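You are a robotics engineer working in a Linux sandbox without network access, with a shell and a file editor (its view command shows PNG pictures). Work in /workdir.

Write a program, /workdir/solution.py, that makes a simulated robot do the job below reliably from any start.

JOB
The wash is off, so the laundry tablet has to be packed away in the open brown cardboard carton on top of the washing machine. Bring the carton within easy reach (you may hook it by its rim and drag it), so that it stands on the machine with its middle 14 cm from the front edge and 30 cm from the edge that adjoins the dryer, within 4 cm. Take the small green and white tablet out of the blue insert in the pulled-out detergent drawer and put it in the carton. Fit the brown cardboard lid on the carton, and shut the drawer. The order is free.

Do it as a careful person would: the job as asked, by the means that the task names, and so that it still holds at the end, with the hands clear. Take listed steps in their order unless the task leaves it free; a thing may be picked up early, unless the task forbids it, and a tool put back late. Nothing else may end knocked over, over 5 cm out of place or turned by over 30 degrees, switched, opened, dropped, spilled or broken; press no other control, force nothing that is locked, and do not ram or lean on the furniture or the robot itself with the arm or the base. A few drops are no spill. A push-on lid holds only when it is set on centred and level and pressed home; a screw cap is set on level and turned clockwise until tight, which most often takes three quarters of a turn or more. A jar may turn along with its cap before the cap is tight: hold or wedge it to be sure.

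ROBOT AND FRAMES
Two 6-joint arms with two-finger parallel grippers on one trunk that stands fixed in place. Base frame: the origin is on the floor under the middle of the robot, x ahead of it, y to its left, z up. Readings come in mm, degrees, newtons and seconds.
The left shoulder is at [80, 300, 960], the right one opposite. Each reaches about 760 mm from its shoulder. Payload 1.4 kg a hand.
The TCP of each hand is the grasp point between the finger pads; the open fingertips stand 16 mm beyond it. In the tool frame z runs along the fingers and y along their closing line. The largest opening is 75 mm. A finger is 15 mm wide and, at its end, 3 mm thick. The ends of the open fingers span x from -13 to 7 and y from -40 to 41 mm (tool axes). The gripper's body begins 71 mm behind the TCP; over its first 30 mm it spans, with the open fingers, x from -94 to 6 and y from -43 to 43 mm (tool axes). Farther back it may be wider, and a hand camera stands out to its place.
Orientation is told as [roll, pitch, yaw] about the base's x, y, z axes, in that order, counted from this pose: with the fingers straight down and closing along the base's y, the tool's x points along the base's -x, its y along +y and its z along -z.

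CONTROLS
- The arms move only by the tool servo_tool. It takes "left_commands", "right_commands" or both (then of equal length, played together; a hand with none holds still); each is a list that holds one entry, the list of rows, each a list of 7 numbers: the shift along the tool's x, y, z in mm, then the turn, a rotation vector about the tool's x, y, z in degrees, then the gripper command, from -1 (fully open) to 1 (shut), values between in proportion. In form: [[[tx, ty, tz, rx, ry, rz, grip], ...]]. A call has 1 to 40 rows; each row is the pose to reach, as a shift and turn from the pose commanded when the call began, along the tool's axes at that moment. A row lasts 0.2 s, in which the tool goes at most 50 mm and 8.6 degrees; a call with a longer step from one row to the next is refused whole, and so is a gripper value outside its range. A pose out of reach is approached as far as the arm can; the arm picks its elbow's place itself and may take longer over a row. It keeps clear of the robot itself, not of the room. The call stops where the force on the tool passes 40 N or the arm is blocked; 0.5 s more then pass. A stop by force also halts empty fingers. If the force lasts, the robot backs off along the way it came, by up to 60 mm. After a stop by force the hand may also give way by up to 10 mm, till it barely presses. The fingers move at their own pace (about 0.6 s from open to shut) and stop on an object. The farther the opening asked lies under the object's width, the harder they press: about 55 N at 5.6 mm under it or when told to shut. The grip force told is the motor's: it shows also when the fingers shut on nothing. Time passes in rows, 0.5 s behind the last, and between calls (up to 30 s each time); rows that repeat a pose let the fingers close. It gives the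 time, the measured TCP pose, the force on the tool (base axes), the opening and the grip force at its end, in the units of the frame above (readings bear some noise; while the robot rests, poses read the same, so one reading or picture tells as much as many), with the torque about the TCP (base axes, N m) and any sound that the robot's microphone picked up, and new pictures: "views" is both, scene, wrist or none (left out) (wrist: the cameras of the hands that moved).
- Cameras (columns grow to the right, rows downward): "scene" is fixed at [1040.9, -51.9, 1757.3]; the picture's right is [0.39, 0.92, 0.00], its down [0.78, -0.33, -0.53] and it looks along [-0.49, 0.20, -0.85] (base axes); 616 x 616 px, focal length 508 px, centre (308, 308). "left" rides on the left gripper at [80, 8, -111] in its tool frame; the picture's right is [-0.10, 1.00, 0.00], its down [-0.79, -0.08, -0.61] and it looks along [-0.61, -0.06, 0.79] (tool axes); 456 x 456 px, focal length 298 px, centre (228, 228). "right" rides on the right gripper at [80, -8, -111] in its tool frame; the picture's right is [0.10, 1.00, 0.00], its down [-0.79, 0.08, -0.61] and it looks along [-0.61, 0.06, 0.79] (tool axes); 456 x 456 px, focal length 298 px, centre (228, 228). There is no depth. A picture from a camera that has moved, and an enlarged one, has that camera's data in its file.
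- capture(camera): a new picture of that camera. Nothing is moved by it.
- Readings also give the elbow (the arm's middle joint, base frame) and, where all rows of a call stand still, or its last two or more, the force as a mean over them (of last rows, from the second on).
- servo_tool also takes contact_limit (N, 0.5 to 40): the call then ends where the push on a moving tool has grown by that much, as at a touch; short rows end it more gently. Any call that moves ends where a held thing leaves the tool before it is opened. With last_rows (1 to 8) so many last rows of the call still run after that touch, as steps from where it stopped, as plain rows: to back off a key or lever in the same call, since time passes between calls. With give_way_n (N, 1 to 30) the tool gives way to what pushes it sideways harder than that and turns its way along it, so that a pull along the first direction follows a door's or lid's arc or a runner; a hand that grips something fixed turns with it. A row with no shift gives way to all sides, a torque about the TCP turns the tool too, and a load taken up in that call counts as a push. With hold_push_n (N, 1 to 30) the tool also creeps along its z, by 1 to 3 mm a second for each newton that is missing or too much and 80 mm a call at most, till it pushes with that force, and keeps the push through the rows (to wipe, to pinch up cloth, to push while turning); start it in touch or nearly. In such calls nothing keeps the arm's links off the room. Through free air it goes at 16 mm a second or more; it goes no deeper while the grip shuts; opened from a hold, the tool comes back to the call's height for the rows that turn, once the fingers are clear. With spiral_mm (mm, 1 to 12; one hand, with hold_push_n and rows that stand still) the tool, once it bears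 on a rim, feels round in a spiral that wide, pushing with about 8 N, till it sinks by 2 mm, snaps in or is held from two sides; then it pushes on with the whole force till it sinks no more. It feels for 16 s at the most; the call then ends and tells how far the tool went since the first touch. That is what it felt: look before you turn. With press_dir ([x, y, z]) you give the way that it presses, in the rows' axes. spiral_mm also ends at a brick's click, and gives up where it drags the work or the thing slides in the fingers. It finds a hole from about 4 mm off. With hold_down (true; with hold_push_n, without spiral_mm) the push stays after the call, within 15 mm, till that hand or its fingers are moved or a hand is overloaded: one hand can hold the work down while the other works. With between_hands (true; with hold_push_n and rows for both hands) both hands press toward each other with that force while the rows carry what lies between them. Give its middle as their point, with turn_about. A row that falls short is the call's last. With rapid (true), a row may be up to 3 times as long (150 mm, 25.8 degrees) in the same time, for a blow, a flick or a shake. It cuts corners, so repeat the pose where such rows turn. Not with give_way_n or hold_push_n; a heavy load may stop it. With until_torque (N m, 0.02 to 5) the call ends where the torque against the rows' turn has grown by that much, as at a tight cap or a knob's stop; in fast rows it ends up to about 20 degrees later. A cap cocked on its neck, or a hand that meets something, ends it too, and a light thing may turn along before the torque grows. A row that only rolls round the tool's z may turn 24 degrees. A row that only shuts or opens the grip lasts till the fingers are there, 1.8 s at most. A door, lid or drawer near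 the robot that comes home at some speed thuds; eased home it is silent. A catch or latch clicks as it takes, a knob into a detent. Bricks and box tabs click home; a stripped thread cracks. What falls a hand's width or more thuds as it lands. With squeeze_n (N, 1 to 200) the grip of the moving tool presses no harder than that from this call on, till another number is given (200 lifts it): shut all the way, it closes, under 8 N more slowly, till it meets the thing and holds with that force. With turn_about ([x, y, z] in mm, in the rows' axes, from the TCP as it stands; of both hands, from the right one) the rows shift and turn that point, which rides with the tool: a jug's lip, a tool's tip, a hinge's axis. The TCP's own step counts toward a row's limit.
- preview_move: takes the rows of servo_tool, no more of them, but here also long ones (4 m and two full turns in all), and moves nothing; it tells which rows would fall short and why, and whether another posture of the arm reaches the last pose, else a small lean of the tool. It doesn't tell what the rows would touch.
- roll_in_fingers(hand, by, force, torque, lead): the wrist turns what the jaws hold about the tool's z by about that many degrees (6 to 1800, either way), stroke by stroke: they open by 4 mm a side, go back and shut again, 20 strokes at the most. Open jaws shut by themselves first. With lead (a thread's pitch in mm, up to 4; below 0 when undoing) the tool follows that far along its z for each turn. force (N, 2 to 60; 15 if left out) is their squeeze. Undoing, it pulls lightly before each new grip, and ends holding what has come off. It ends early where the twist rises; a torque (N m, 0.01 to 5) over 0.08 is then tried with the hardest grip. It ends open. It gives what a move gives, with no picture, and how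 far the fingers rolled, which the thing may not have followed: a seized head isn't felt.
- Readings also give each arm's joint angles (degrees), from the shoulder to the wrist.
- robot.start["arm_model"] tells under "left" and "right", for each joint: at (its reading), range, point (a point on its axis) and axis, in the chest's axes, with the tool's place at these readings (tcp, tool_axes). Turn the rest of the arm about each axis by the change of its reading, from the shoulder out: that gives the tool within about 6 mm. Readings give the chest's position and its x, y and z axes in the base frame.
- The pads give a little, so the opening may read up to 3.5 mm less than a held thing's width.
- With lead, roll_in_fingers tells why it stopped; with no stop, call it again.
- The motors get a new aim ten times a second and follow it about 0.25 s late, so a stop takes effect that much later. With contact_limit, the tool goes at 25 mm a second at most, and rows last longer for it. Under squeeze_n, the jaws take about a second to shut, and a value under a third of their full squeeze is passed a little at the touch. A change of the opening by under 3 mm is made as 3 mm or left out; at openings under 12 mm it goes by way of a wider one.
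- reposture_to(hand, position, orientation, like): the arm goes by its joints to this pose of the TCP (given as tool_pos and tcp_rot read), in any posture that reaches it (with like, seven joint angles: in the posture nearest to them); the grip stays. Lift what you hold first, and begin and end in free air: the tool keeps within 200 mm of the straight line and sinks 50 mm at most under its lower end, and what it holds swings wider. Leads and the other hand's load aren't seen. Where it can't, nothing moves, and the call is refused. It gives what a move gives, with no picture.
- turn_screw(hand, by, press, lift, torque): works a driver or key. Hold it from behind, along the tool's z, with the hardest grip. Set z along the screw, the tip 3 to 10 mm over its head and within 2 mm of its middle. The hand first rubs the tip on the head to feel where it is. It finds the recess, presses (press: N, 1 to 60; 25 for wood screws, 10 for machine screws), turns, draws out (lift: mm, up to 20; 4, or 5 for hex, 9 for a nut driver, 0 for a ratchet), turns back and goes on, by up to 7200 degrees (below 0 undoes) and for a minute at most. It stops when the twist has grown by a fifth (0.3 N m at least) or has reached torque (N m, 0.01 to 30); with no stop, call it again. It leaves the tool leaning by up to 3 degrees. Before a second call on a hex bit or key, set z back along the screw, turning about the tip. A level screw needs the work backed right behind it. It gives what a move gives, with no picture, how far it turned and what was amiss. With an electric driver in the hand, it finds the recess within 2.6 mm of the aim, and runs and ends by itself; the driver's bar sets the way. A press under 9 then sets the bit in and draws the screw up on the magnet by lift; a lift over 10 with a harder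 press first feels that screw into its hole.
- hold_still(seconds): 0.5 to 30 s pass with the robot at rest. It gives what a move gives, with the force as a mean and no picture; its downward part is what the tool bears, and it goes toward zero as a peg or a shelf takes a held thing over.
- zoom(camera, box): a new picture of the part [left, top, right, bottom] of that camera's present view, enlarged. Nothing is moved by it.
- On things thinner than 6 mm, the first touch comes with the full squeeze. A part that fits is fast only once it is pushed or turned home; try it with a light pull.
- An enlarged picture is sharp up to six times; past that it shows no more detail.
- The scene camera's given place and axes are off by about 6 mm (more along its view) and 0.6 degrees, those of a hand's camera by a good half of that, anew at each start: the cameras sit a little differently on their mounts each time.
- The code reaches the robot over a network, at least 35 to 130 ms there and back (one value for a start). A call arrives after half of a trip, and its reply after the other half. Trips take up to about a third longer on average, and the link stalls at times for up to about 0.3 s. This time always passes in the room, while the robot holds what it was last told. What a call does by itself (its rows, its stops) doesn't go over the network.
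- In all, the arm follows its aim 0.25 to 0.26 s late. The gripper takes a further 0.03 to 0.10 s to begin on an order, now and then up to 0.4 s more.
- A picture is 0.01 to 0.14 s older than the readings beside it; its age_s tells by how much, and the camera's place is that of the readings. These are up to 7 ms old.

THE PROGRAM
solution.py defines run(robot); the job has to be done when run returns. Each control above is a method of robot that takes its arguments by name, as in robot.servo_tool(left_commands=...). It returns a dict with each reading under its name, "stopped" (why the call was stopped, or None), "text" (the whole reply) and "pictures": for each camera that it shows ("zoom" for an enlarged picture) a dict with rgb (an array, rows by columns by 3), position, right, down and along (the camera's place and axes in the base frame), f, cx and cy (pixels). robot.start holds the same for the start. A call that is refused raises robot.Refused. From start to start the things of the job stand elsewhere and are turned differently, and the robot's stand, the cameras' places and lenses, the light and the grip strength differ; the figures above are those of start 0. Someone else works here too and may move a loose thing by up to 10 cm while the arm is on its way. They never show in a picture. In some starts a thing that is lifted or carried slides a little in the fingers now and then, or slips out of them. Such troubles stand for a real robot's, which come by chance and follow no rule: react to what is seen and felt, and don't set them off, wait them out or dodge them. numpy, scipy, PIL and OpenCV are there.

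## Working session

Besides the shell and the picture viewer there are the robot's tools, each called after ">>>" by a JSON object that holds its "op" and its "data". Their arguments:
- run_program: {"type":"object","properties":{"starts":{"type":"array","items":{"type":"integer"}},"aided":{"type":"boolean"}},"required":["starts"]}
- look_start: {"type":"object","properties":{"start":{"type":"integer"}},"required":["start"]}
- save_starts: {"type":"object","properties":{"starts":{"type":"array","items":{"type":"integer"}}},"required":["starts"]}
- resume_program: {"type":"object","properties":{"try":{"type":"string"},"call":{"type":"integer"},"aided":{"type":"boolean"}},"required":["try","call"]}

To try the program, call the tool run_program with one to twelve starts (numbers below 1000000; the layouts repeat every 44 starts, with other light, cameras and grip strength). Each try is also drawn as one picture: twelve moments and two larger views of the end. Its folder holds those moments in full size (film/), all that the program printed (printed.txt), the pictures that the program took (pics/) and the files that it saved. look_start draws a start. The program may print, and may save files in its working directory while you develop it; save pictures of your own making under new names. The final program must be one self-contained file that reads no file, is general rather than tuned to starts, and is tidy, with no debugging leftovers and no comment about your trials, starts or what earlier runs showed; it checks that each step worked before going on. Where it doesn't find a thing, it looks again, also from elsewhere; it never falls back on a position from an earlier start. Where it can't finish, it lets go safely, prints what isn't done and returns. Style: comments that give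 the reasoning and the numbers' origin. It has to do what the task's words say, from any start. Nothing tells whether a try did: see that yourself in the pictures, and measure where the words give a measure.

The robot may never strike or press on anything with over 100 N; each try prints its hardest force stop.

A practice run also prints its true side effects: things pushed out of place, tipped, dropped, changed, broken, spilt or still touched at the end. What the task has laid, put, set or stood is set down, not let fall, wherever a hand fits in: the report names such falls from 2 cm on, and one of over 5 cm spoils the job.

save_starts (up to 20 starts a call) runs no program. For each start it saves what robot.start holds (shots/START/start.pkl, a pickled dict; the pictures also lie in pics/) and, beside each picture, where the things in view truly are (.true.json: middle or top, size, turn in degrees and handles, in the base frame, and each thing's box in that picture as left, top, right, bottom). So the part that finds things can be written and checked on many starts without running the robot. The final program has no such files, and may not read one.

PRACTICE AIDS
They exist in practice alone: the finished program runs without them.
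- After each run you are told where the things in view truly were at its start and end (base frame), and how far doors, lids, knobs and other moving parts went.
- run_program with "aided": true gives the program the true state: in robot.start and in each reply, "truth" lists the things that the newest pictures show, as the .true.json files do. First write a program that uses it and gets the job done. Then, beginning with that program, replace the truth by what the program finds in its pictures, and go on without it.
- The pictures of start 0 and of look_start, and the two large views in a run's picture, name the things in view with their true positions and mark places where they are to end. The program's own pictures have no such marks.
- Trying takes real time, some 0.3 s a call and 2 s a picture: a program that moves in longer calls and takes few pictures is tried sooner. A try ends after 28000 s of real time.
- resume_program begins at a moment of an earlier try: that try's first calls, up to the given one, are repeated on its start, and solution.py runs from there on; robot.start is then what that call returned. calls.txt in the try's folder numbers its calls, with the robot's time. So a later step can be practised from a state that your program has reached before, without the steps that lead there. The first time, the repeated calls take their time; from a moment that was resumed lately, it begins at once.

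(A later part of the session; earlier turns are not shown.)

```bash
cd /workdir && cat dev/wrap.py dev/rl.py dev/ed.py dev/build.py; ls runs; cat runs/014_start1/trace.txt | head -80
```

```text
"development wrapper: logs the calls, the steps and the truth; restores the state on a resume"
import sys,pickle,glob,os,time,traceback
import numpy as np
import sol
from sol import *
np.set_printoptions(linewidth=220,suppress=True)
NAMES={'keepsake box':'carton','keepsake box lid':'lid','laundry tablet':'tablet','washing machine detergent drawer':'drawer'}
class Proxy:
    def __init__(s,robot): s.r=robot; s.start=robot.start; s.Refused=robot.Refused; s.log=[]; s.T={}; s.n=0; s.job=None; s.note(robot.start); s.trace=open('trace.txt','w')
    def note(s,r):
        ch=[]
        for t in r.get('truth',[]) or []:
            k=NAMES.get(t['name'])
            if k:
                v=(t.get('centre'),t.get('yaw'),t.get('tilt'))
                if k not in s.T or v!=(s.T[k].get('centre'),s.T[k].get('yaw'),s.T[k].get('tilt')): ch.append(f"{k} {v}")
                s.T[k]=t
        return ch
    def __getattr__(s,name):
        def f(**k):
            r=getattr(s.r,name)(**k); s.n+=1; s.log.append((name,k,r)); ch=s.note(r)
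            who=[x.name for x in traceback.extract_stack() if x.filename.endswith('sol.py')][2:-1]
            line=f"{s.n} {'.'.join(who)} "
            for h in HANDS:
                if h+'_commands' in k:
                    extra=[l for l in r['text'].split('\n') if not l.startswith(('left_','right_','chest','time_s')) and 'joints allow' not in l]
                    line+=f"{h[0]} x{len(k[h+'_commands'][0])} t{r['time_s']} {r[h+'_tool_pos']} {r[h+'_tcp_rot']} F{r[h+'_wrist_force']} gap {r[h+'_finger_gap']} {r[h+'_grip_force']} {r['stopped'] or ''} {extra or ''}"
            print(line,*ch,file=s.trace,flush=True)
            return r
        return f
def err(p,t,period=180):
    if p is None or t is None: return None
    return np.append(p[:3,3]-t['centre'],wrapped(yaw_of(p)-t['yaw'],period)).round(1).tolist()
def where(sc,p): return None if p is None else f"({sc.local(p[:3,3])[0]:.0f},{sc.local(p[:3,3])[1]:.0f},{wrapped(yaw_of(p)-yaw_of(sc.machine),180):.0f})"
SC=('camera_error','white','machine','carton','lid','soap','tablet','drawer_out','packed')
def run(robot,verbose=True):
    P=Proxy(robot); job=Job(P); sc=job.scene; states={}
    ns=job.next_step
    def key(r): return (round(r['time_s'],1),*r['left_tool_pos'],*r['right_tool_pos'])
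    def next_step():
        states[key(job.link.readings)]=pickle.dumps(({k:getattr(sc,k) for k in SC},{k:v for k,v in job.__dict__.items() if k not in('link','arms','scene','planner','next_step','get_bearings')},{h:(a.aim,a.gap) for h,a in job.arms.items()}))
        pickle.dump(states,open('states.pkl','wb'))
        t=time.process_time(); st=ns()
        e=' '.join(f"{k}{err(getattr(sc,k),P.T.get(k))}" for k in ('carton','lid','tablet') if k in P.T and not(k=='tablet' and sc.packed))
        d=''
        if st and len(st)>1 and isinstance(st[1],Plan) and st[1].arm:
            d=f"{st[1].arm.hand} c{st[1].cost:.0f} dip{np.degrees(np.arcsin(-st[1].poses[1][2,2])):.0f}"
            if len(st)>2 and isinstance(st[2],np.ndarray) and st[2].ndim==3: d+=' to '+where(sc,st[2][-1])
        print(f"[{P.n}] C{where(sc,sc.carton)} L{where(sc,sc.lid)} {e} -> {st and st[0].__name__} {d} {time.process_time()-t:.0f}s")
        return st
    job.next_step=next_step
    if robot.start['time_s']>1:
        best=(1e9,None)
        for f in sorted(glob.glob('/workdir/runs/*/states.pkl')):
            for k,v in pickle.load(open(f,'rb')).items():
                d=np.abs(np.subtract(k,key(robot.start))).sum()
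                if d<=best[0]: best=(d,v,f)
        print('state',round(best[0],1),best[2],key(robot.start))
        a,b,c=pickle.loads(best[1]); sc.__dict__.update(a); job.__dict__.update(b)
        for h in c: job.arms[h].aim,job.arms[h].gap=c[h]
    try: job.work()
    finally:
        for n,k,r in P.log:
            for p in r.get('pictures',{}).values(): p['rgb']=np.asarray(p['rgb'])
        pickle.dump(P.log,open('log.pkl','wb'))
"helpers to replay run logs"
import sys,pickle,glob,re
sys.path.insert(0,'/workdir/dev')
from sol import *
import viz
np.set_printoptions(linewidth=200,suppress=True,precision=2)
class Run:
    def __init__(s,name):
        s.d='/workdir/runs/'+name; s.log=pickle.load(open(s.d+'/log.pkl','rb')); s.lines=open(s.d+'/trace.txt').read().split('\n')
    def calls(s,w): return [int(l.split()[0]) for l in s.lines if w in l]
    def pic(s,k): return list(s.log[k-1][2]['pictures'].values())[0]
    def truth(s,k):
        T={}
        for n,_,r in s.log[:k]:
            for t in r.get('truth') or []: T[t['name']]=t
        return T
    def scene(s,k,upto=None):
        "a scene whose robot replays the log from call k on; the machine is located as in the run"
        run=s
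        class R:
            class Refused(Exception): pass
            n=k-1
            def capture(r,camera): r.n+=1; return run.log[r.n-1][2]
            def zoom(r,camera,box): r.n+=1; return run.log[r.n-1][2]
        def readings(k): return next(r for n,_,r in s.log[:k][::-1] if 'left_tool_pos' in r and n=='servo_tool')
        r=R(); r.start=dict(readings(k)); r.start['pictures']=viz.load(0)[0]['pictures']
        l=Link(r); sc=Scene(l,{h:Arm(l,h) for h in HANDS})
        c=s.calls('locate.wide')[-1]; r.n=c-1; l.readings=readings(c); sc.locate()
        r.n=k-1; l.readings=readings(k)
        return sc
def sub(f,a,b,n=1):
    f='/workdir/'+f; s=open(f).read(); assert s.count(a)>=1,(f,a); open(f,'w').write(s.replace(a,b,n))
def between(f,a,b,new):
    f='/workdir/'+f; s=open(f).read(); i=s.index(a); j=s.index(b,i) if b else len(s); open(f,'w').write(s[:i]+new+s[j:])
H,A,V,M,S,P,J=('src/'+n+'.py' for n in '10_head 20_arm 30_vision 40_motion 50_scene 60_plan 70_job'.split())
import glob,sys
parts=[open(f).read().strip('\n') for f in sorted(glob.glob('/workdir/src/*.py'))]
code='\n\n\n'.join(parts)+'\n'
open('/workdir/dev/sol.py','w').write(code)
002_start1
005_start0
006_start1
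007_start1
008_start0
009_start0
010_start0
011_start0
011_start1
012_start0
012_start1
012_start21
012_start3
012_start4
012_start5
013_start1
014_start1
1 survey.wide_view 
2 survey.measure_apart.measure.close_view 
3 survey.measure_apart.measure.close_view 
4 find_tablet.close_view 
5 put_lid_on.grip.play r x1 t151.8 [301.5, -296.9, 1012.8] [0.2, -14.4, 0.2] F[-0.3, 0.4, -3.1] gap 61.6 0.0  
6 put_lid_on.travel.play r x27 t157.8 [319.6, 282.1, 877.6] [-77.9, -0.1, 171.6] F[-1.4, -2.6, 2.4] gap 61.6 0.1  
7 put_lid_on.lid_stands_still.lid_now.measure.close_view 
8 put_lid_on.settle.glide.play r x1 t158.6 [323.4, 287.2, 879.7] [-78.6, 0.0, 171.8] F[-2.7, -3.5, 3.1] gap 61.6 0.1  
9 put_lid_on.settle.glide.play r x1 t159.4 [323.4, 287.0, 875.7] [-77.9, 0.1, 172.1] F[-1.5, -4.1, 1.2] gap 61.6 0.1  
10 put_lid_on.carrying.reach.glide.play r x6 t161.2 [333.6, 331.4, 865.7] [-78.4, 0.4, 171.9] F[-3.2, -9.1, 4.2] gap 61.6 0.1  
11 put_lid_on.carrying.reach.settle.glide.play r x1 t161.9 [331.2, 330.4, 863.0] [-78.0, -0.1, 172.0] F[1.9, 4.1, -1.7] gap 61.6 0.1  
12 put_lid_on.carrying.reach.settle.glide.play r x1 t162.7 [330.5, 330.6, 861.6] [-77.8, 0.0, 171.6] F[0.2, -1.0, 0.3] gap 61.6 0.0  
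13 put_lid_on.carrying.reach.settle.glide.play r x1 t163.4 [329.5, 329.1, 861.5] [-77.6, -0.1, 171.6] F[2.7, 6.6, -4.2] gap 61.6 0.2  
14 put_lid_on.carrying.grip.play r x1 t166.3 [328.9, 332.0, 876.6] [-80.2, 0.5, 172.0] F[1.6, 2.9, -0.6] gap 27.3 18.2   lid ([399.0, 360.0, 866.0], -37.0, 3)
15 put_lid_on.carrying.glide.play r x4 t167.6 [328.5, 329.0, 901.6] [-77.0, -0.4, 171.9] F[2.3, 5.3, -3.9] gap 24.9 18.3   lid ([398.0, 358.0, 882.0], -36.0, 10)
16 put_lid_on.measure.close_view 
17 put_lid_on.carton_stands_still.measure.close_view 
18 put_lid_on.travel.play r x20 t172.6 [551.3, 208.9, 1028.4] [-87.0, -1.1, 143.6] F[-4.1, -5.5, 0.6] gap 24.3 19.6   carton ([670.0, 217.0, 898.0], 116.0, 0) tablet ([668.0, 224.0, 862.0], -43.0, 0) lid ([627.0, 206.0, 1019.0], -63.0, 2)
19 put_lid_on.reach.glide.play r x3 t173.7 [551.3, 209.3, 1012.2] [-87.6, -1.3, 143.6] F[-0.5, -1.3, 0.7] gap 24.3 20.1   lid ([627.0, 207.0, 1003.0], -63.0, 2)
20 put_lid_on.reach.settle.glide.play r x1 t174.5 [550.8, 208.6, 1009.5] [-87.9, -1.1, 143.6] F[0.0, -0.1, 1.2] gap 24.3 19.0   lid ([627.0, 206.0, 1001.0], -63.0, 2)
21 put_lid_on.measure.close_view 
22 put_lid_on.reach.glide.play r x3 t175.7 [550.6, 209.9, 988.9] [-89.3, 0.0, 141.6] F[0.7, 0.5, 1.3] gap 24.3 19.8   lid ([627.0, 205.0, 982.0], -65.0, 1)
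23 put_lid_on.glide.play r x5 t177.3 [550.1, 211.3, 968.5] [-89.6, 0.6, 141.3] F[-0.7, -0.6, 0.3] gap 24.3 19.5   lid ([627.0, 205.0, 963.0], -65.0, 1)
24 put_lid_on.grip.play r x1 t178.4 [550.2, 211.2, 970.2] [-89.9, 1.0, 141.4] F[-0.8, -0.3, 1.0] gap 75.0 0.1   lid ([625.0, 205.0, 954.0], -66.0, 11)
25 put_lid_on.glide.play r x9 t180.8 [506.9, 191.5, 945.9] [-89.1, 0.9, 141.6] F[3.6, 4.8, -2.3] gap 75.0 0.1   lid ([624.0, 205.0, 952.0], -66.0, 16)
26 stand_back.travel.play r x22 t185.8 [306.9, -299.7, 1015.2] [-0.4, -15.3, 0.7] F[3.1, 1.4, 2.3] gap 75.0 0.0  
27 survey.wide_view 
28 survey.measure_covered.close_view 
29 nudge_lid.visit.grip.play r x1 t191.2 [305.6, -300.0, 1015.0] [0.0, -15.0, 0.2] F[2.5, -1.2, 1.5] gap 16.1 0.1  
30 nudge_lid.visit.travel.play r x21 t195.9 [510.1, 181.1, 928.5] [85.4, -0.3, -63.6] F[-2.5, -4.0, 2.3] gap 16.1 0.2  
31 nudge_lid.settle.glide.play r x1 t196.7 [510.3, 181.4, 927.1] [86.0, -0.1, -63.9] F[-2.9, -3.7, 1.7] gap 16.1 0.0  
32 nudge_lid.reach.glide.play r x4 t198.2 [536.1, 197.8, 929.6] [87.0, 0.3, -64.2] F[-7.6, -7.7, 3.4] gap 16.1 0.0  
33 nudge_lid.reach.settle.glide.play r x1 t198.9 [538.2, 196.4, 927.1] [86.4, 0.2, -63.5] F[-3.9, -3.2, 2.0] gap 16.1 0.0   lid ([625.0, 205.0, 952.0], -66.0, 16)
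34 nudge_lid.close_view 
35 nudge_lid.glide.play r x7 t201.2 [581.5, 220.7, 929.6] [86.6, 0.4, -63.1] F[-8.2, -7.9, 2.5] gap 16.1 0.0   carton ([680.0, 220.0, 898.0], 114.0, 0) lid ([668.0, 223.0, 956.0], -72.0, 11)
36 nudge_lid.close_view 
37 nudge_lid.glide.play r x2 t202.4 [588.7, 225.9, 929.2] [86.6, 0.4, -63.1] F[-10.6, -9.7, 3.7] gap 16.1 0.0   carton ([687.0, 223.0, 898.0], 112.0, 0) lid ([675.0, 227.0, 956.0], -74.0, 11)
38 nudge_lid.close_view 
39 nudge_lid.glide.play r x2 t203.6 [596.1, 229.7, 928.9] [86.6, 0.4, -63.0] F[-10.3, -10.5, 3.1] gap 16.1 0.0   carton ([694.0, 225.0, 898.0], 110.0, 0) lid ([682.0, 229.0, 956.0], -75.0, 10)
40 nudge_lid.close_view 
41 nudge_lid.glide.play r x2 t204.8 [606.8, 229.3, 926.4] [86.3, 0.3, -63.5] F[-12.2, -11.5, 3.7] gap 16.1 0.1   carton ([696.0, 226.0, 898.0], 110.0, 0) lid ([684.0, 230.0, 956.0], -76.0, 10)
42 nudge_lid.close_view 
43 nudge_lid.glide.play r x2 t206.1 [612.0, 234.6, 927.7] [86.3, 0.3, -63.4] F[-7.5, -6.7, 1.5] gap 16.1 0.0   carton ([700.0, 228.0, 898.0], 108.0, 0) lid ([689.0, 232.0, 956.0], -77.0, 10)
44 nudge_lid.visit.glide.play r x3 t207.2 [585.1, 214.1, 911.1] [85.0, -0.2, -63.5] F[8.8, 8.3, -3.9] gap 16.1 0.1  
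45 stand_back.travel.play r x28 t213.5 [303.0, -298.0, 1012.1] [-0.3, -14.3, 0.4] F[-1.0, 0.3, -1.2] gap 16.1 0.0  
46 survey.wide_view 
47 survey.measure_covered.close_view 
48 nudge_lid.visit.grip.play l x1 t217.9 [274.5, 300.1, 1090.8] [0.1, -35.4, -0.1] F[1.6, 0.0, 1.8] gap 16.6 0.2  
49 nudge_lid.visit.travel.play l x20 t222.6 [574.0, 231.4, 942.3] [86.1, -0.8, -72.4] F[1.2, -0.2, 0.9] gap 16.6 0.1  
50 nudge_lid.settle.glide.play l x1 t223.4 [571.1, 230.9, 936.7] [86.3, 0.1, -72.1] F[0.3, 0.2, 3.0] gap 16.6 0.0  
51 nudge_lid.reach.glide.play l x5 t224.9 [597.1, 239.0, 935.1] [86.3, 0.1, -72.2] F[-5.8, 1.6, 2.4] gap 16.6 0.1  
52 nudge_lid.reach.settle.glide.play l x1 t225.7 [601.1, 239.5, 935.7] [85.8, 0.3, -72.1] F[-6.6, 0.3, 1.4] gap 16.6 0.1   carton ([703.0, 228.0, 898.0], 108.0, 0) lid ([693.0, 233.0, 956.0], -77.0, 10)
53 nudge_lid.close_view 
54 nudge_lid.glide.play l x2 t226.9 [608.9, 243.1, 936.7] [85.7, 0.2, -72.0] F[-5.3, 1.7, 3.2] gap 16.6 0.0   carton ([710.0, 230.0, 898.0], 106.0, 0) lid ([701.0, 235.0, 956.0], -79.0, 10)
55 nudge_lid.close_view 
56 nudge_lid.glide.play l x2 t228.2 [616.7, 246.1, 937.5] [85.8, 0.1, -71.9] F[-6.2, 0.3, 3.0] gap 16.6 0.1   carton ([717.0, 231.0, 898.0], 104.0, 0) lid ([708.0, 236.0, 956.0], -80.0, 9)
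57 nudge_lid.close_view 
58 nudge_lid.glide.play l x2 t229.4 [624.4, 248.8, 937.5] [86.0, -0.1, -71.8] F[-4.3, 0.2, 1.8] gap 16.6 0.1   carton ([724.0, 233.0, 898.0], 102.0, 0) lid ([716.0, 238.0, 956.0], -82.0, 9)
59 nudge_lid.close_view 
60 nudge_lid.glide.play l x2 t230.6 [633.0, 250.8, 937.4] [86.0, -0.2, -71.9] F[-1.7, -1.0, 0.2] gap 16.6 0.1   carton ([732.0, 233.0, 898.0], 101.0, 0) lid ([724.0, 239.0, 956.0], -83.0, 9)
61 nudge_lid.close_view 
62 nudge_lid.glide.play l x2 t231.8 [639.7, 252.8, 937.4] [86.0, -0.2, -71.9] F[-8.1, 1.1, 3.6] gap 16.6 0.0   carton ([737.0, 234.0, 898.0], 99.0, 0) lid ([730.0, 240.0, 956.0], -85.0, 9)
63 nudge_lid.visit.glide.play l x3 t233.0 [612.4, 244.8, 924.5] [84.6, 1.0, -72.3] F[5.4, -0.9, -2.6] gap 16.6 0.1   lid ([730.0, 240.0, 956.0], -84.0, 9)
64 stand_back.travel.play l x22 t238.0 [271.2, 298.6, 1084.8] [0.2, -35.0, -0.3] F[-1.5, -2.5, -4.3] gap 16.6 0.0  
65 survey.wide_view 
66 survey.measure_covered.close_view 
67 nudge_lid.visit.grip.play l x1 t240.5 [270.9, 298.6, 1084.7] [0.1, -34.9, -0.2] F[-1.4, -0.6, -2.9] gap 16.6 0.0  
68 nudge_lid.visit.travel.play l x20 t245.1 [612.2, 257.6, 944.4] [86.1, -0.3, -81.2] F[0.4, 0.6, 1.7] gap 16.6 0.1  
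69 nudge_lid.settle.glide.play l x1 t245.9 [611.1, 256.5, 934.9] [86.0, 0.0, -80.7] F[-4.9, 1.8, 4.3] gap 16.6 0.1  
70 nudge_lid.settle.glide.play l x1 t246.6 [612.2, 256.3, 936.5] [86.2, -0.1, -80.7] F[-2.6, 0.5, 1.3] gap 16.6 0.0  
71 nudge_lid.reach.glide.play l x5 t248.2 [642.6, 258.7, 940.5] [86.5, -0.1, -81.1] F[-5.9, 0.1, 2.7] gap 16.6 0.1   carton ([739.0, 235.0, 898.0], 99.0, 0) lid ([732.0, 240.0, 956.0], -85.0, 9)
72 nudge_lid.reach.settle.glide.play l x1 t249.0 [643.8, 260.2, 939.9] [86.4, 0.0, -81.1] F[-3.8, -0.2, 1.4] gap 16.6 0.2   carton ([740.0, 235.0, 898.0], 98.0, 0) lid ([734.0, 241.0, 956.0], -85.0, 9)
73 nudge_lid.close_view 
74 nudge_lid.glide.play l x1 t250.0 [651.5, 262.8, 939.0] [86.4, 0.0, -80.9] F[-4.1, 0.1, 1.7] gap 16.6 0.1   carton ([747.0, 235.0, 898.0], 96.0, 0) lid ([740.0, 241.0, 956.0], -87.0, 9)
75 nudge_lid.close_view 
76 nudge_lid.glide.play l x1 t251.1 [659.1, 264.1, 939.0] [86.2, -0.1, -80.9] F[-5.5, -0.9, -1.0] gap 16.6 0.7   carton ([753.0, 235.0, 898.0], 95.0, 0) lid ([747.0, 241.0, 956.0], -88.0, 9)
77 nudge_lid.close_view 
78 nudge_lid.glide.play l x1 t252.2 [667.5, 265.3, 938.7] [86.0, 0.0, -81.0] F[-4.9, 1.0, 1.5] gap 16.6 0.1   carton ([761.0, 235.0, 898.0], 93.0, 0) lid ([755.0, 241.0, 955.0], -90.0, 8)
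79 nudge_lid.close_view 
80 nudge_lid.glide.play l x1 t253.2 [675.7, 266.4, 938.6] [86.1, 0.0, -80.8] F[-7.2, 2.0, 2.3] gap 16.6 0.2   carton ([767.0, 234.0, 898.0], 91.0, 0) lid ([763.0, 240.0, 955.0], -92.0, 8)
```

```bash
cd /workdir && diff /tmp/src_hang/10_head.py src/10_head.py; diff /tmp/src_hang/60_plan.py src/60_plan.py | grep '^<' ; diff /tmp/src_hang/70_job.py src/70_job.py | grep '^<'; cp -r /tmp/src_hang /workdir/dev/src_hang; cp -r src dev/src_perch
```

```text
8,9c8,10
< edge of the machine, taken there between its top and the foot of its skirt, hung over the
< carton's far corner, drawn back till it is square with the carton, and let down.
---
> edge of the machine and taken there between its top and the foot of its skirt.  It has only 2 mm
> of play on the carton, less than the soft arms can keep to.  So it is laid on overhanging two
> sides, whose skirts then hang low; as these are nudged in, the other two drop over the rim.
140a142,150
> SKIRT = LID[2] - CARD
> 
> 
> def askew(x, y):
>     """The lid off its seat, in the carton's frame: low where it overhangs, and on the rim opposite."""
>     ways = np.sign([x, y])
>     slope = np.degrees(np.arctan(ways * SKIRT / (CARTON[:2] - np.abs([x, y]))))
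>     corner = np.append(ways * CARTON[:2] / 2, LID[2] / 2 - CARD)
>     return SEAT @ moved(corner) @ turn("y", slope[0]) @ turn("x", -slope[1]) @ moved(-corner) @ shift(x, y)
< def hanging(out, side, rise, lean, lift, pull):
<     """The lid in the carton's frame, hung over the corner opposite to the ways out and side.
< 
<     From its seat it is raised by lift at that corner, by rise more toward out and by lean more
<     toward side, and it is drawn by pull along both.
<     """
<     corner = (LID[2] / 2 - CARD) * np.array([0, 0, 1]) - (out + side) * CARTON / 2
<     slope = (out * np.asarray(rise)[..., None] + side * lean) / CARTON
<     tilt = turn("x", np.degrees(np.arcsin(slope[..., 1]))) @ turn("y", -np.degrees(np.arcsin(slope[..., 0])))
<     return SEAT @ moved(corner + (out + side) * pull + [0, 0, lift]) @ tilt @ moved(-corner)
< 
< 
< def lid_fitting(out, side, rise):
<     """The lid's poses (..., 4, 4, 4) in the carton's frame while it is put on.
< 
<     It comes down 10 mm beyond the far corner, is drawn back till both far skirts have pulled the
<     carton square, and is levelled crosswise while the pull goes on.  Only the held side is then
<     still up, by enough for the lower finger to clear the rim.
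<     """
<     least = np.maximum(rise - 10, 25)
<     return np.stack([hanging(out, side, least, 25, 42, -10), hanging(out, side, least, 25, 6, -10),
<                      hanging(out, side, least, 25, 6, 3), hanging(out, side, rise, 0, 0, 10)], -3)
< 
< 
<     """Pinches of the lid's edge in its frame: the grasps, the lid's poses for putting it on, costs."""
<     edge, along, slant, roll = combinations((0, 90, 180, 270), (-1, -0.75, -0.45, -0.15, 0.15, 0.45, 0.75, 1),
<     out, side = frame[:, :3, 0], frame[:, :3, 1] * np.sign(along)[:, None]
<     rises = np.arange(30, 50, 2.0)
<     room = hand_room(lid_fitting(out, side, rises[:, None])[..., -1, :, :] @ grasps,
<                      hollow(np.eye(4), CARTON, CARD), LID[2])
<     rise = rises[np.argmax(room >= 3, 0)]
<     cost = (tight(room.max(0) - 3, 1) + tight(hand_room(grasps, [(np.eye(4), LID)], LID[2], FINGERS) - 12, 10)
<             + (slant / 20) ** 2 + 4 * along ** 2 + (rise - 30) / 3)
<     return grasps[good], lid_fitting(out, side, rise)[good], cost[good]
<             tools = frame @ shift(-back, aside, height) @ pointing(0, dip, roll) @ moved(-arm.camera[:3, 3])
<             sight = placed(inverse(tools @ arm.camera), [point])[:, 0]
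<         grasps, fittings, _ = self.lid_grasps
<             ends = fittings[useful][:, [0, -1]] @ grasps[useful, None]
< RUB_DEPTH, SLIDE_DEPTH, HOME_DEPTH = 10.0, 12.0, 22.0
<             if step:
<             # A skirt rests on the rim where the lid is high; drawn that way, it drops over it.
<             way = -scene.lid[:2, 2] * 10 if tilt_of(scene.lid) > 3.2 else seat[:2, 3] - scene.lid[:2, 3]
<             length = 22 + max((seat[:2, 3] - scene.lid[:2, 3]) @ way / norm(way), 0)
<             ends = moved(np.outer((0, 0.5, 1), [*(length * way / norm(way)), 0])) @ scene.lid
<             return self.rub_lid, within_reach(planner.slide(ends), "the lid")
<     def rub_lid(self, plan):
<         with self.pressing(plan, RUB_DEPTH) as commands:
<             plan.arm.glide(*commands, pace=4)
<         grasps, fittings, _ = self.planner.lid_grasps
<             ways = scene.carton @ turn("z", np.array([0, 180]))[:, None] @ fittings[grasp]
<             way = ways[np.argmax(joint_slack(arm_joints(arm.hand, ways @ inverse(held))).min(-1))]
<             hover = way[0] @ inverse(held)
<             arm.travel(shift(z=22) @ hover, scene.blocks(arm, lid=False), pace=25)
<             lid = scene.measure(arm.pose @ held, LID, (8, 8, 8, 2.5, 2.5, 2.5), behind=carton)
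<             _, hung, drawn, level = way @ inverse(lid) @ arm.pose
<             arm.reach(shift(z=22) @ hung)
<             arm.reach(hung)
<             arm.reach(drawn)
<             arm.reach(level)
<             arm.grip(34)
<             # The fingers slide out along the pull, so their friction keeps the far skirts in touch.
<             pull = (way[2, :3, 3] - way[1, :3, 3]) * [1, 1, 0]
<             away = pull / norm(pull) - arm.aim[:3, 2] * [1, 1, 0]
<             arm.glide(moved(35 * away / norm(away)) @ arm.aim, pace=5)
<             arm.glide(moved(40 * away / norm(away)) @ arm.aim, pace=15)
<             scene.carton = moved(0.7 * pull) @ scene.carton
<             scene.lid = scene.carton @ shift(z=12) @ SEAT
```

```bash
cd /workdir/dev && python3 -c "import mujoco" 2>&1; cat viz.py pics.py | head -70; cat plansim.py; grep -h "" ../runs/012_start*/printed.txt | cut -c1-170 | grep -E "held|rub|press|None" | head -50
```

```text
import numpy as np, cv2, pickle
from kin import *
def proj(c,P):
    d=np.asarray(P,float)-c['position']; z=d@c['along']
    return np.stack([c['cx']+c['f']*(d@c['right'])/z,c['cy']+c['f']*(d@c['down'])/z],-1),z
def box_edges(cen,size,yaw):
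    s=np.array(size)/2; R=rz(yaw); E=[]
    for ax in range(3):
        for a in(-1,1):
            for b in(-1,1):
                v=np.zeros(3); v[(ax+1)%3]=a; v[(ax+2)%3]=b; u=np.zeros(3); u[ax]=1
                E.append([cen+R@((v-u)*s),cen+R@((v+u)*s)])
    return E
def draw(im,c,E,col=(255,0,0),sc=1):
    for a,b in E:
        P=np.linspace(a,b,20); uv,z=proj(c,P); uv=uv[z>20]
        if len(uv)>1: cv2.polylines(im,[np.round((uv*sc-0.5)*16).clip(-1e6,1e6).astype(np.int32)],False,col,1,cv2.LINE_AA,4)
def truth_overlay(c,truth):
    im=c['rgb'].copy()
    for t in truth:
        if 'size' in t and 'centre' in t: draw(im,c,box_edges(np.array(t['centre']),t['size'],t['yaw']))
    return im
def grid(ims,out,n=3,sz=None):
    sz=sz or max(i.shape[0] for i in ims)
    ims=[cv2.resize(i,(sz,sz),interpolation=cv2.INTER_AREA if i.shape[0]>sz else cv2.INTER_CUBIC) for i in ims]
    while len(ims)%n: ims.append(ims[0]*0)
    cv2.imwrite(out,np.vstack([np.hstack(ims[k:k+n]) for k in range(0,len(ims),n)])[...,::-1])
import json
def load(i):
    s=pickle.load(open(f'/workdir/shots/{i}/start.pkl','rb'))
    T={t['name']:t for t in json.load(open(f'/workdir/shots/{i}/pics/000_scene.true.json'))['things']}
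    return s,T
import sys,pickle,glob
sys.path.insert(0,'/workdir/dev')
import viz
d=glob.glob(f'/workdir/runs/{int(sys.argv[1]):03d}_*')[0]
log=pickle.load(open(d+'/log.pkl','rb'))
ims=[list(log[int(k)-1][2]['pictures'].values())[0]['rgb'] for k in sys.argv[2:]]
viz.grid(ims,'/tmp/p.png',n=min(len(ims),3 if len(ims)!=4 else 2),sz=616 if len(ims)<5 else 480)
"ideal execution of the plans on the true layout"
import sys,time
from fake import *
def setup(i):
    r=Fake(i); j=Job(r); sc=j.scene; T=r.T
    t=T['laundry tablet']; sc.machine=standing(*t['centre'][:2],0,t['yaw']+90)
    P=lambda n:standing(*T[n]['centre'],T[n]['yaw'])
    sc.carton=levelled(P('keepsake box'),CARTON); sc.lid=levelled(P('keepsake box lid'),LID); sc.tablet=P('laundry tablet')
    sc.soap=(P('laundry soap bar'),SOAP) if 'laundry soap bar' in T else None
    sc.overview=View(r.start['pictures']['scene'])
    j.link.readings=dict(r.start)
    return j
def put(j,arm,pose):
    e=Rotation.from_matrix((pose@inverse(DOWN))[:3,:3]).as_euler('xyz',degrees=True)
    j.link.readings[arm.hand+'_tool_pos']=pose[:3,3]; j.link.readings[arm.hand+'_tcp_rot']=e; arm.aim=pose
def desc(plan,k):
    p=plan.poses[k]; q=arm_joints(plan.arm.hand,p)
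    return f"{plan.arm.hand[0]} c{plan.cost:.0f} dip{np.degrees(np.arcsin(-p[2,2])):.0f} q{q[3:].round().astype(int).tolist()}"
def where(sc,p): return f"({sc.local(p[:3,3])[0]:.0f},{sc.local(p[:3,3])[1]:.0f},{wrapped(yaw_of(p)-yaw_of(sc.machine),180):.0f})"
def nud(j,arm,g):
    c=j.scene.carton; o=(inverse(c)@j.planner.lay_lid(arm,g,c))[:2,3]; l=c@askew(*o); r=[]
    for i in (0,1):
        w=np.sign(o[i])*np.eye(3)[i]; p=j.planner.nudge(c,l,w); r.append(f"N{abs(o[i]):.0f} {desc(p,1)[:12]} a{wrapped(np.degrees(np.arctan2(*p.poses[1][1::-1,2])-np.arctan2(*(-c[:3,:3]@w)[1::-1]))):.0f}")
    return ' '.join(r)
def sim(i,noise=1):
    rng=np.random.default_rng(i); j=setup(i); sc=j.scene; out=[]; t0=time.time()
    for n in ('drag_carton','slide_lid','pack_tablet','shut_drawer','put_lid_on'): setattr(j,n,n)
    for a in j.arms.values(): put(j,a,j.planner.rest(a)[0])
    out.append(f"carton{where(sc,sc.carton)} lid{where(sc,sc.lid)} M{sc.machine[:2,3].round()}")
    def rough(p): return nudged(p,noise*rng.normal(size=6)*[3,3,0,0,0,2.5])
    for k in range(14):
        try: name,*a=j.next_step()
        except Setback as s: out.append('FAIL '+str(s)); break
        if name=='drag_carton': sc.carton=rough(a[1][-1]); out.append(f"drag {len(a[1])} {where(sc,a[1][-1])} {desc(a[0],1)}")
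        if name=='slide_lid': sc.lid=rough(a[1][-1]); out.append(f"slide {len(a[1])} {where(sc,a[1][-1])} {desc(a[0],1)}")
        if name=='pack_tablet': sc.packed=True; out.append(f"pick w{a[1]:.0f}+{a[2]} {desc(a[0],-1)} put {desc(j.planner.put_tablet(a[0].arm,sc.carton,a[1]+16),-1)}")
        if name=='shut_drawer':
            sc.drawer_out=0; out.append("drawer "+(desc(a[0],-1)+f" v{(sc.machine[:3,1]@a[0].poses[-1][:3,2]):.2f}" if a[0].arm else 'FAIL'))
        if name=='put_lid_on': out.append(f"LID {desc(a[0],1)} off {sc.off_goal(sc.carton):.0f} G{j.planner.lid_grasps[0][a[1]][:2,3].round()} {nud(j,a[0].arm,a[1])}"); break
    else: out.append('FAIL loop')
    print(i,f"{time.time()-t0:.0f}s",' | '.join(out),flush=True)
if __name__=='__main__':
    for i in eval(sys.argv[1]): sim(i)
held [-3.5  2.9  5.2  0.7  0.4 -3.3]
held change [-9.3 -8.1  6.4  0.3 -1.3 -0.4]
[116] C(166,251,15) L(166,253,15) carton[-0.0, 0.9, 0.0, 0.0] lid[-1.7, 0.8, -2.8, -0.0] -> press_lid left c3 dip65 0s
[129] C(172,250,15) L(170,252,15) carton[-0.7, 1.2, 0.0, 0.2] lid[-2.1, 1.1, -2.6, 0.1] -> None  0s
drawer -7.4 [-14.  -29.9  14.9] None
held [ 0.5 12.4  6.6  2.6 -2.5 -1.6]
held change [ 1.3  0.4 -2.2 -0.4  2.9  2.4]
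[152] C(173,244,-65) L(178,250,-64) carton[-1.0, 1.6, 0.0, -0.6] lid[-0.2, 3.0, -6.3, 0.1] -> rub_lid left c5 dip52 0s
[164] C(165,242,-64) L(170,248,-63) carton[-0.9, 1.1, 0.0, -0.7] lid[0.0, 4.1, -6.8, -0.2] -> rub_lid left c4 dip52 0s
[177] C(165,241,-64) L(171,248,-63) carton[-0.8, 0.8, 0.0, -0.6] lid[-0.2, 4.5, -7.2, -0.1] -> rub_lid left c4 dip52 0s
[190] C(165,241,-64) L(171,248,-63) carton[-0.8, 0.8, 0.0, -0.7] lid[0.2, 3.4, -6.9, -0.2] -> rub_lid left c4 dip52 0s
[202] C(165,242,-64) L(171,248,-63) carton[-0.7, 0.9, 0.0, -0.7] lid[-0.5, 3.2, -6.4, -0.2] -> rub_lid left c4 dip52 0s
[215] C(165,241,-64) L(172,248,-63) carton[-0.8, 0.7, 0.0, -0.7] lid[-0.0, 3.0, -6.1, -0.2] -> rub_lid left c4 dip52 0s
[229] C(165,241,-64) L(172,248,-63) carton[-0.8, 0.7, 0.0, -0.6] lid[-0.8, 3.1, -6.1, -0.2] -> rub_lid left c4 dip52 0s
[242] C(165,242,-64) L(173,248,-63) carton[-0.8, 1.1, 0.0, -0.6] lid[-0.1, 3.8, -6.7, -0.3] -> rub_lid left c4 dip52 0s
[256] C(165,241,-64) L(173,248,-63) carton[-0.9, 0.7, 0.0, -0.7] lid[-0.0, 3.4, -6.0, -0.2] -> rub_lid left c5 dip52 0s
[270] C(165,242,-64) L(173,248,-63) carton[-0.9, 1.0, 0.0, -0.5] lid[-0.7, 2.1, -4.6, -0.3] -> rub_lid left c5 dip52 0s
[283] C(165,241,-64) L(173,248,-63) carton[-0.9, 0.6, 0.0, -0.7] lid[-0.5, 2.5, -4.9, -0.2] -> rub_lid left c5 dip52 0s
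[296] C(165,241,-64) L(174,248,-63) carton[-1.0, 0.8, 0.0, -0.6] lid[-0.2, 2.4, -4.8, -0.2] -> rub_lid left c5 dip52 0s
[310] C(165,242,-64) L(174,249,-63) carton[-0.9, 1.0, 0.0, -0.5] lid[-0.1, 3.1, -5.0, -0.2] -> rub_lid left c5 dip52 0s
[323] C(165,241,-63) L(174,249,-63) carton[-1.0, 0.8, 0.0, -0.4] lid[-0.7, 3.0, -5.0, -0.2] -> rub_lid left c5 dip52 0s
[336] C(165,241,-64) L(175,249,-63) carton[-1.0, 0.6, 0.0, -0.6] lid[-0.0, 3.4, -5.4, -0.3] -> rub_lid left c5 dip52 0s
[351] C(165,241,-64) L(175,249,-63) carton[-0.9, 0.7, 0.0, -0.5] lid[-0.5, 3.1, -5.0, -0.3] -> rub_lid left c5 dip52 0s
[364] C(165,241,-63) L(176,249,-63) carton[-0.9, 0.8, 0.0, -0.4] lid[-0.3, 2.1, -5.0, -0.2] -> rub_lid left c5 dip52 0s
[378] C(165,241,-63) L(176,249,-63) carton[-0.9, 0.7, 0.0, -0.4] lid[0.0, 2.3, -4.9, -0.3] -> rub_lid left c5 dip52 0s
[408] C(165,241,-63) L(177,249,-63) carton[-0.8, 0.8, 0.0, -0.4] lid[-0.6, 2.7, -5.5, -0.2] -> rub_lid left c5 dip52 0s
held [ 3.3 -6.7  8.   1.4 -4.3  0.2]
held change [-5.5  1.1 -8.2 -1.1 -0.2  0.1]
[145] C(180,225,-63) L(184,223,-63) carton[-0.2, 2.9, 0.0, 0.4] lid[1.1, 0.7, 1.1, 0.6] -> rub_lid left c1 dip65 0s
[157] C(179,224,-63) L(183,222,-63) carton[-0.4, 3.0, 0.0, 0.4] lid[1.3, 0.5, 1.1, 0.7] -> rub_lid left c1 dip65 0s
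[170] C(180,224,-66) L(180,219,-63) carton[0.1, 6.8, 0.0, -2.4] lid[1.8, 0.5, 1.9, 0.6] -> rub_lid left c1 dip65 0s
[181] C(176,222,-62) L(180,220,-63) carton[-1.0, 2.0, 0.0, 0.9] lid[1.5, 1.0, 1.0, 0.6] -> rub_lid left c1 dip65 0s
[195] C(174,221,-63) L(178,219,-63) carton[-0.9, 2.2, 0.0, 0.3] lid[1.2, 0.8, 0.3, 0.4] -> rub_lid left c1 dip65 0s
[209] C(169,219,-62) L(171,222,-63) carton[-2.2, 0.6, 0.0, 1.3] lid[-4.1, 2.8, -5.4, 0.2] -> press_lid left c1 dip65 0s
[222] C(170,219,-62) L(171,221,-63) carton[-2.1, 0.7, 0.0, 1.3] lid[-3.5, 2.8, -5.2, 0.2] -> None  0s
held [ 0.7 -3.6 -1.1  4.8  0.3 -2.4]
held change [ 6.4  2.6  3.2  1.4  0.3 -1.7]
held [-0.7 -5.4  2.8  5.1  0.4 -2.5]
held change [ 0.3  4.3 -5.1  0.7  1.2 -0.8]
[232] C(155,208,85) L(160,206,85) carton[1.3, -0.3, 0.0, 0.1] lid[1.2, -0.0, 1.6, 0.0] -> rub_lid left c8 dip52 0s
[245] C(155,208,85) L(159,207,85) carton[1.3, -0.2, 0.0, 0.1] lid[0.9, 0.4, 0.6, -0.1] -> rub_lid left c8 dip52 0s
[256] C(155,208,85) L(160,207,85) carton[1.2, -0.2, 0.0, 0.1] lid[0.9, 0.5, 0.9, -0.0] -> rub_lid left c8 dip52 0s
[282] C(155,208,85) L(159,208,85) carton[1.2, -0.2, 0.0, 0.1] lid[1.6, 0.2, 2.2, -0.0] -> rub_lid left c8 dip52 0s
[293] C(155,208,85) L(160,208,85) carton[1.2, -0.2, 0.0, 0.1] lid[2.0, 0.4, 2.6, 0.0] -> rub_lid left c8 dip52 0s
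[305] C(155,208,85) L(160,208,85) carton[1.2, -0.2, 0.0, 0.1] lid[2.2, 0.7, 3.0, 0.0] -> rub_lid left c8 dip52 0s
[336] C(182,236,83) L(183,237,83) carton[0.0, 0.6, 0.0, 0.3] lid[0.9, -0.2, 1.8, 0.2] -> press_lid left c8 dip52 0s
[346] C(197,230,83) L(197,231,83) carton[0.8, 0.2, 0.0, 0.2] lid[1.9, 0.4, 3.4, -0.1] -> None  0s
held [  4.1 -16.3  -2.4   1.6   0.1   4.8]
held change [ -0.8   7.  -10.1   3.4   6.    0. ]
[186] C(183,220,55) L(183,222,54) carton[-0.6, -0.9, 0.0, -0.3] lid[-0.8, -1.6, -1.1, -0.5] -> press_lid right c3 dip52 0s
```

View /tmp/p.png

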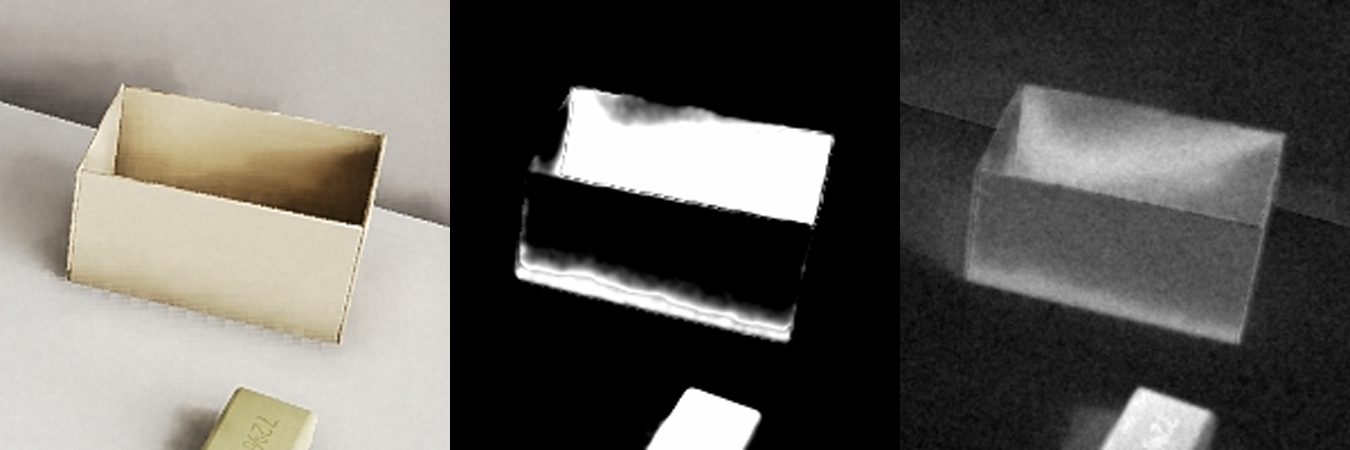

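```bash
cd /workdir/dev && cp /tmp/v1.py v1.py && OMP_NUM_THREADS=1 python3 v1.py
```

```text
012_start1 152 [630.0, 239.0, 947.0] 10 (array([-0.23,  3.14, -6.41]), np.float64(10.396388444119852))
012_start21 145 [438.0, 605.0, 947.0] 10 (array([-7.11,  4.02, -9.61]), np.float64(10.71720015869381))
012_start4 232 [663.0, 149.0, 947.0] 10 (array([ 1.07, -0.04,  1.47]), np.float64(7.7824311869541685))
012_start0 129 [576.0, 194.0, 936.0] 0 (array([-1.9 ,  0.98, -2.35]), np.float64(1.325513742765413))
```

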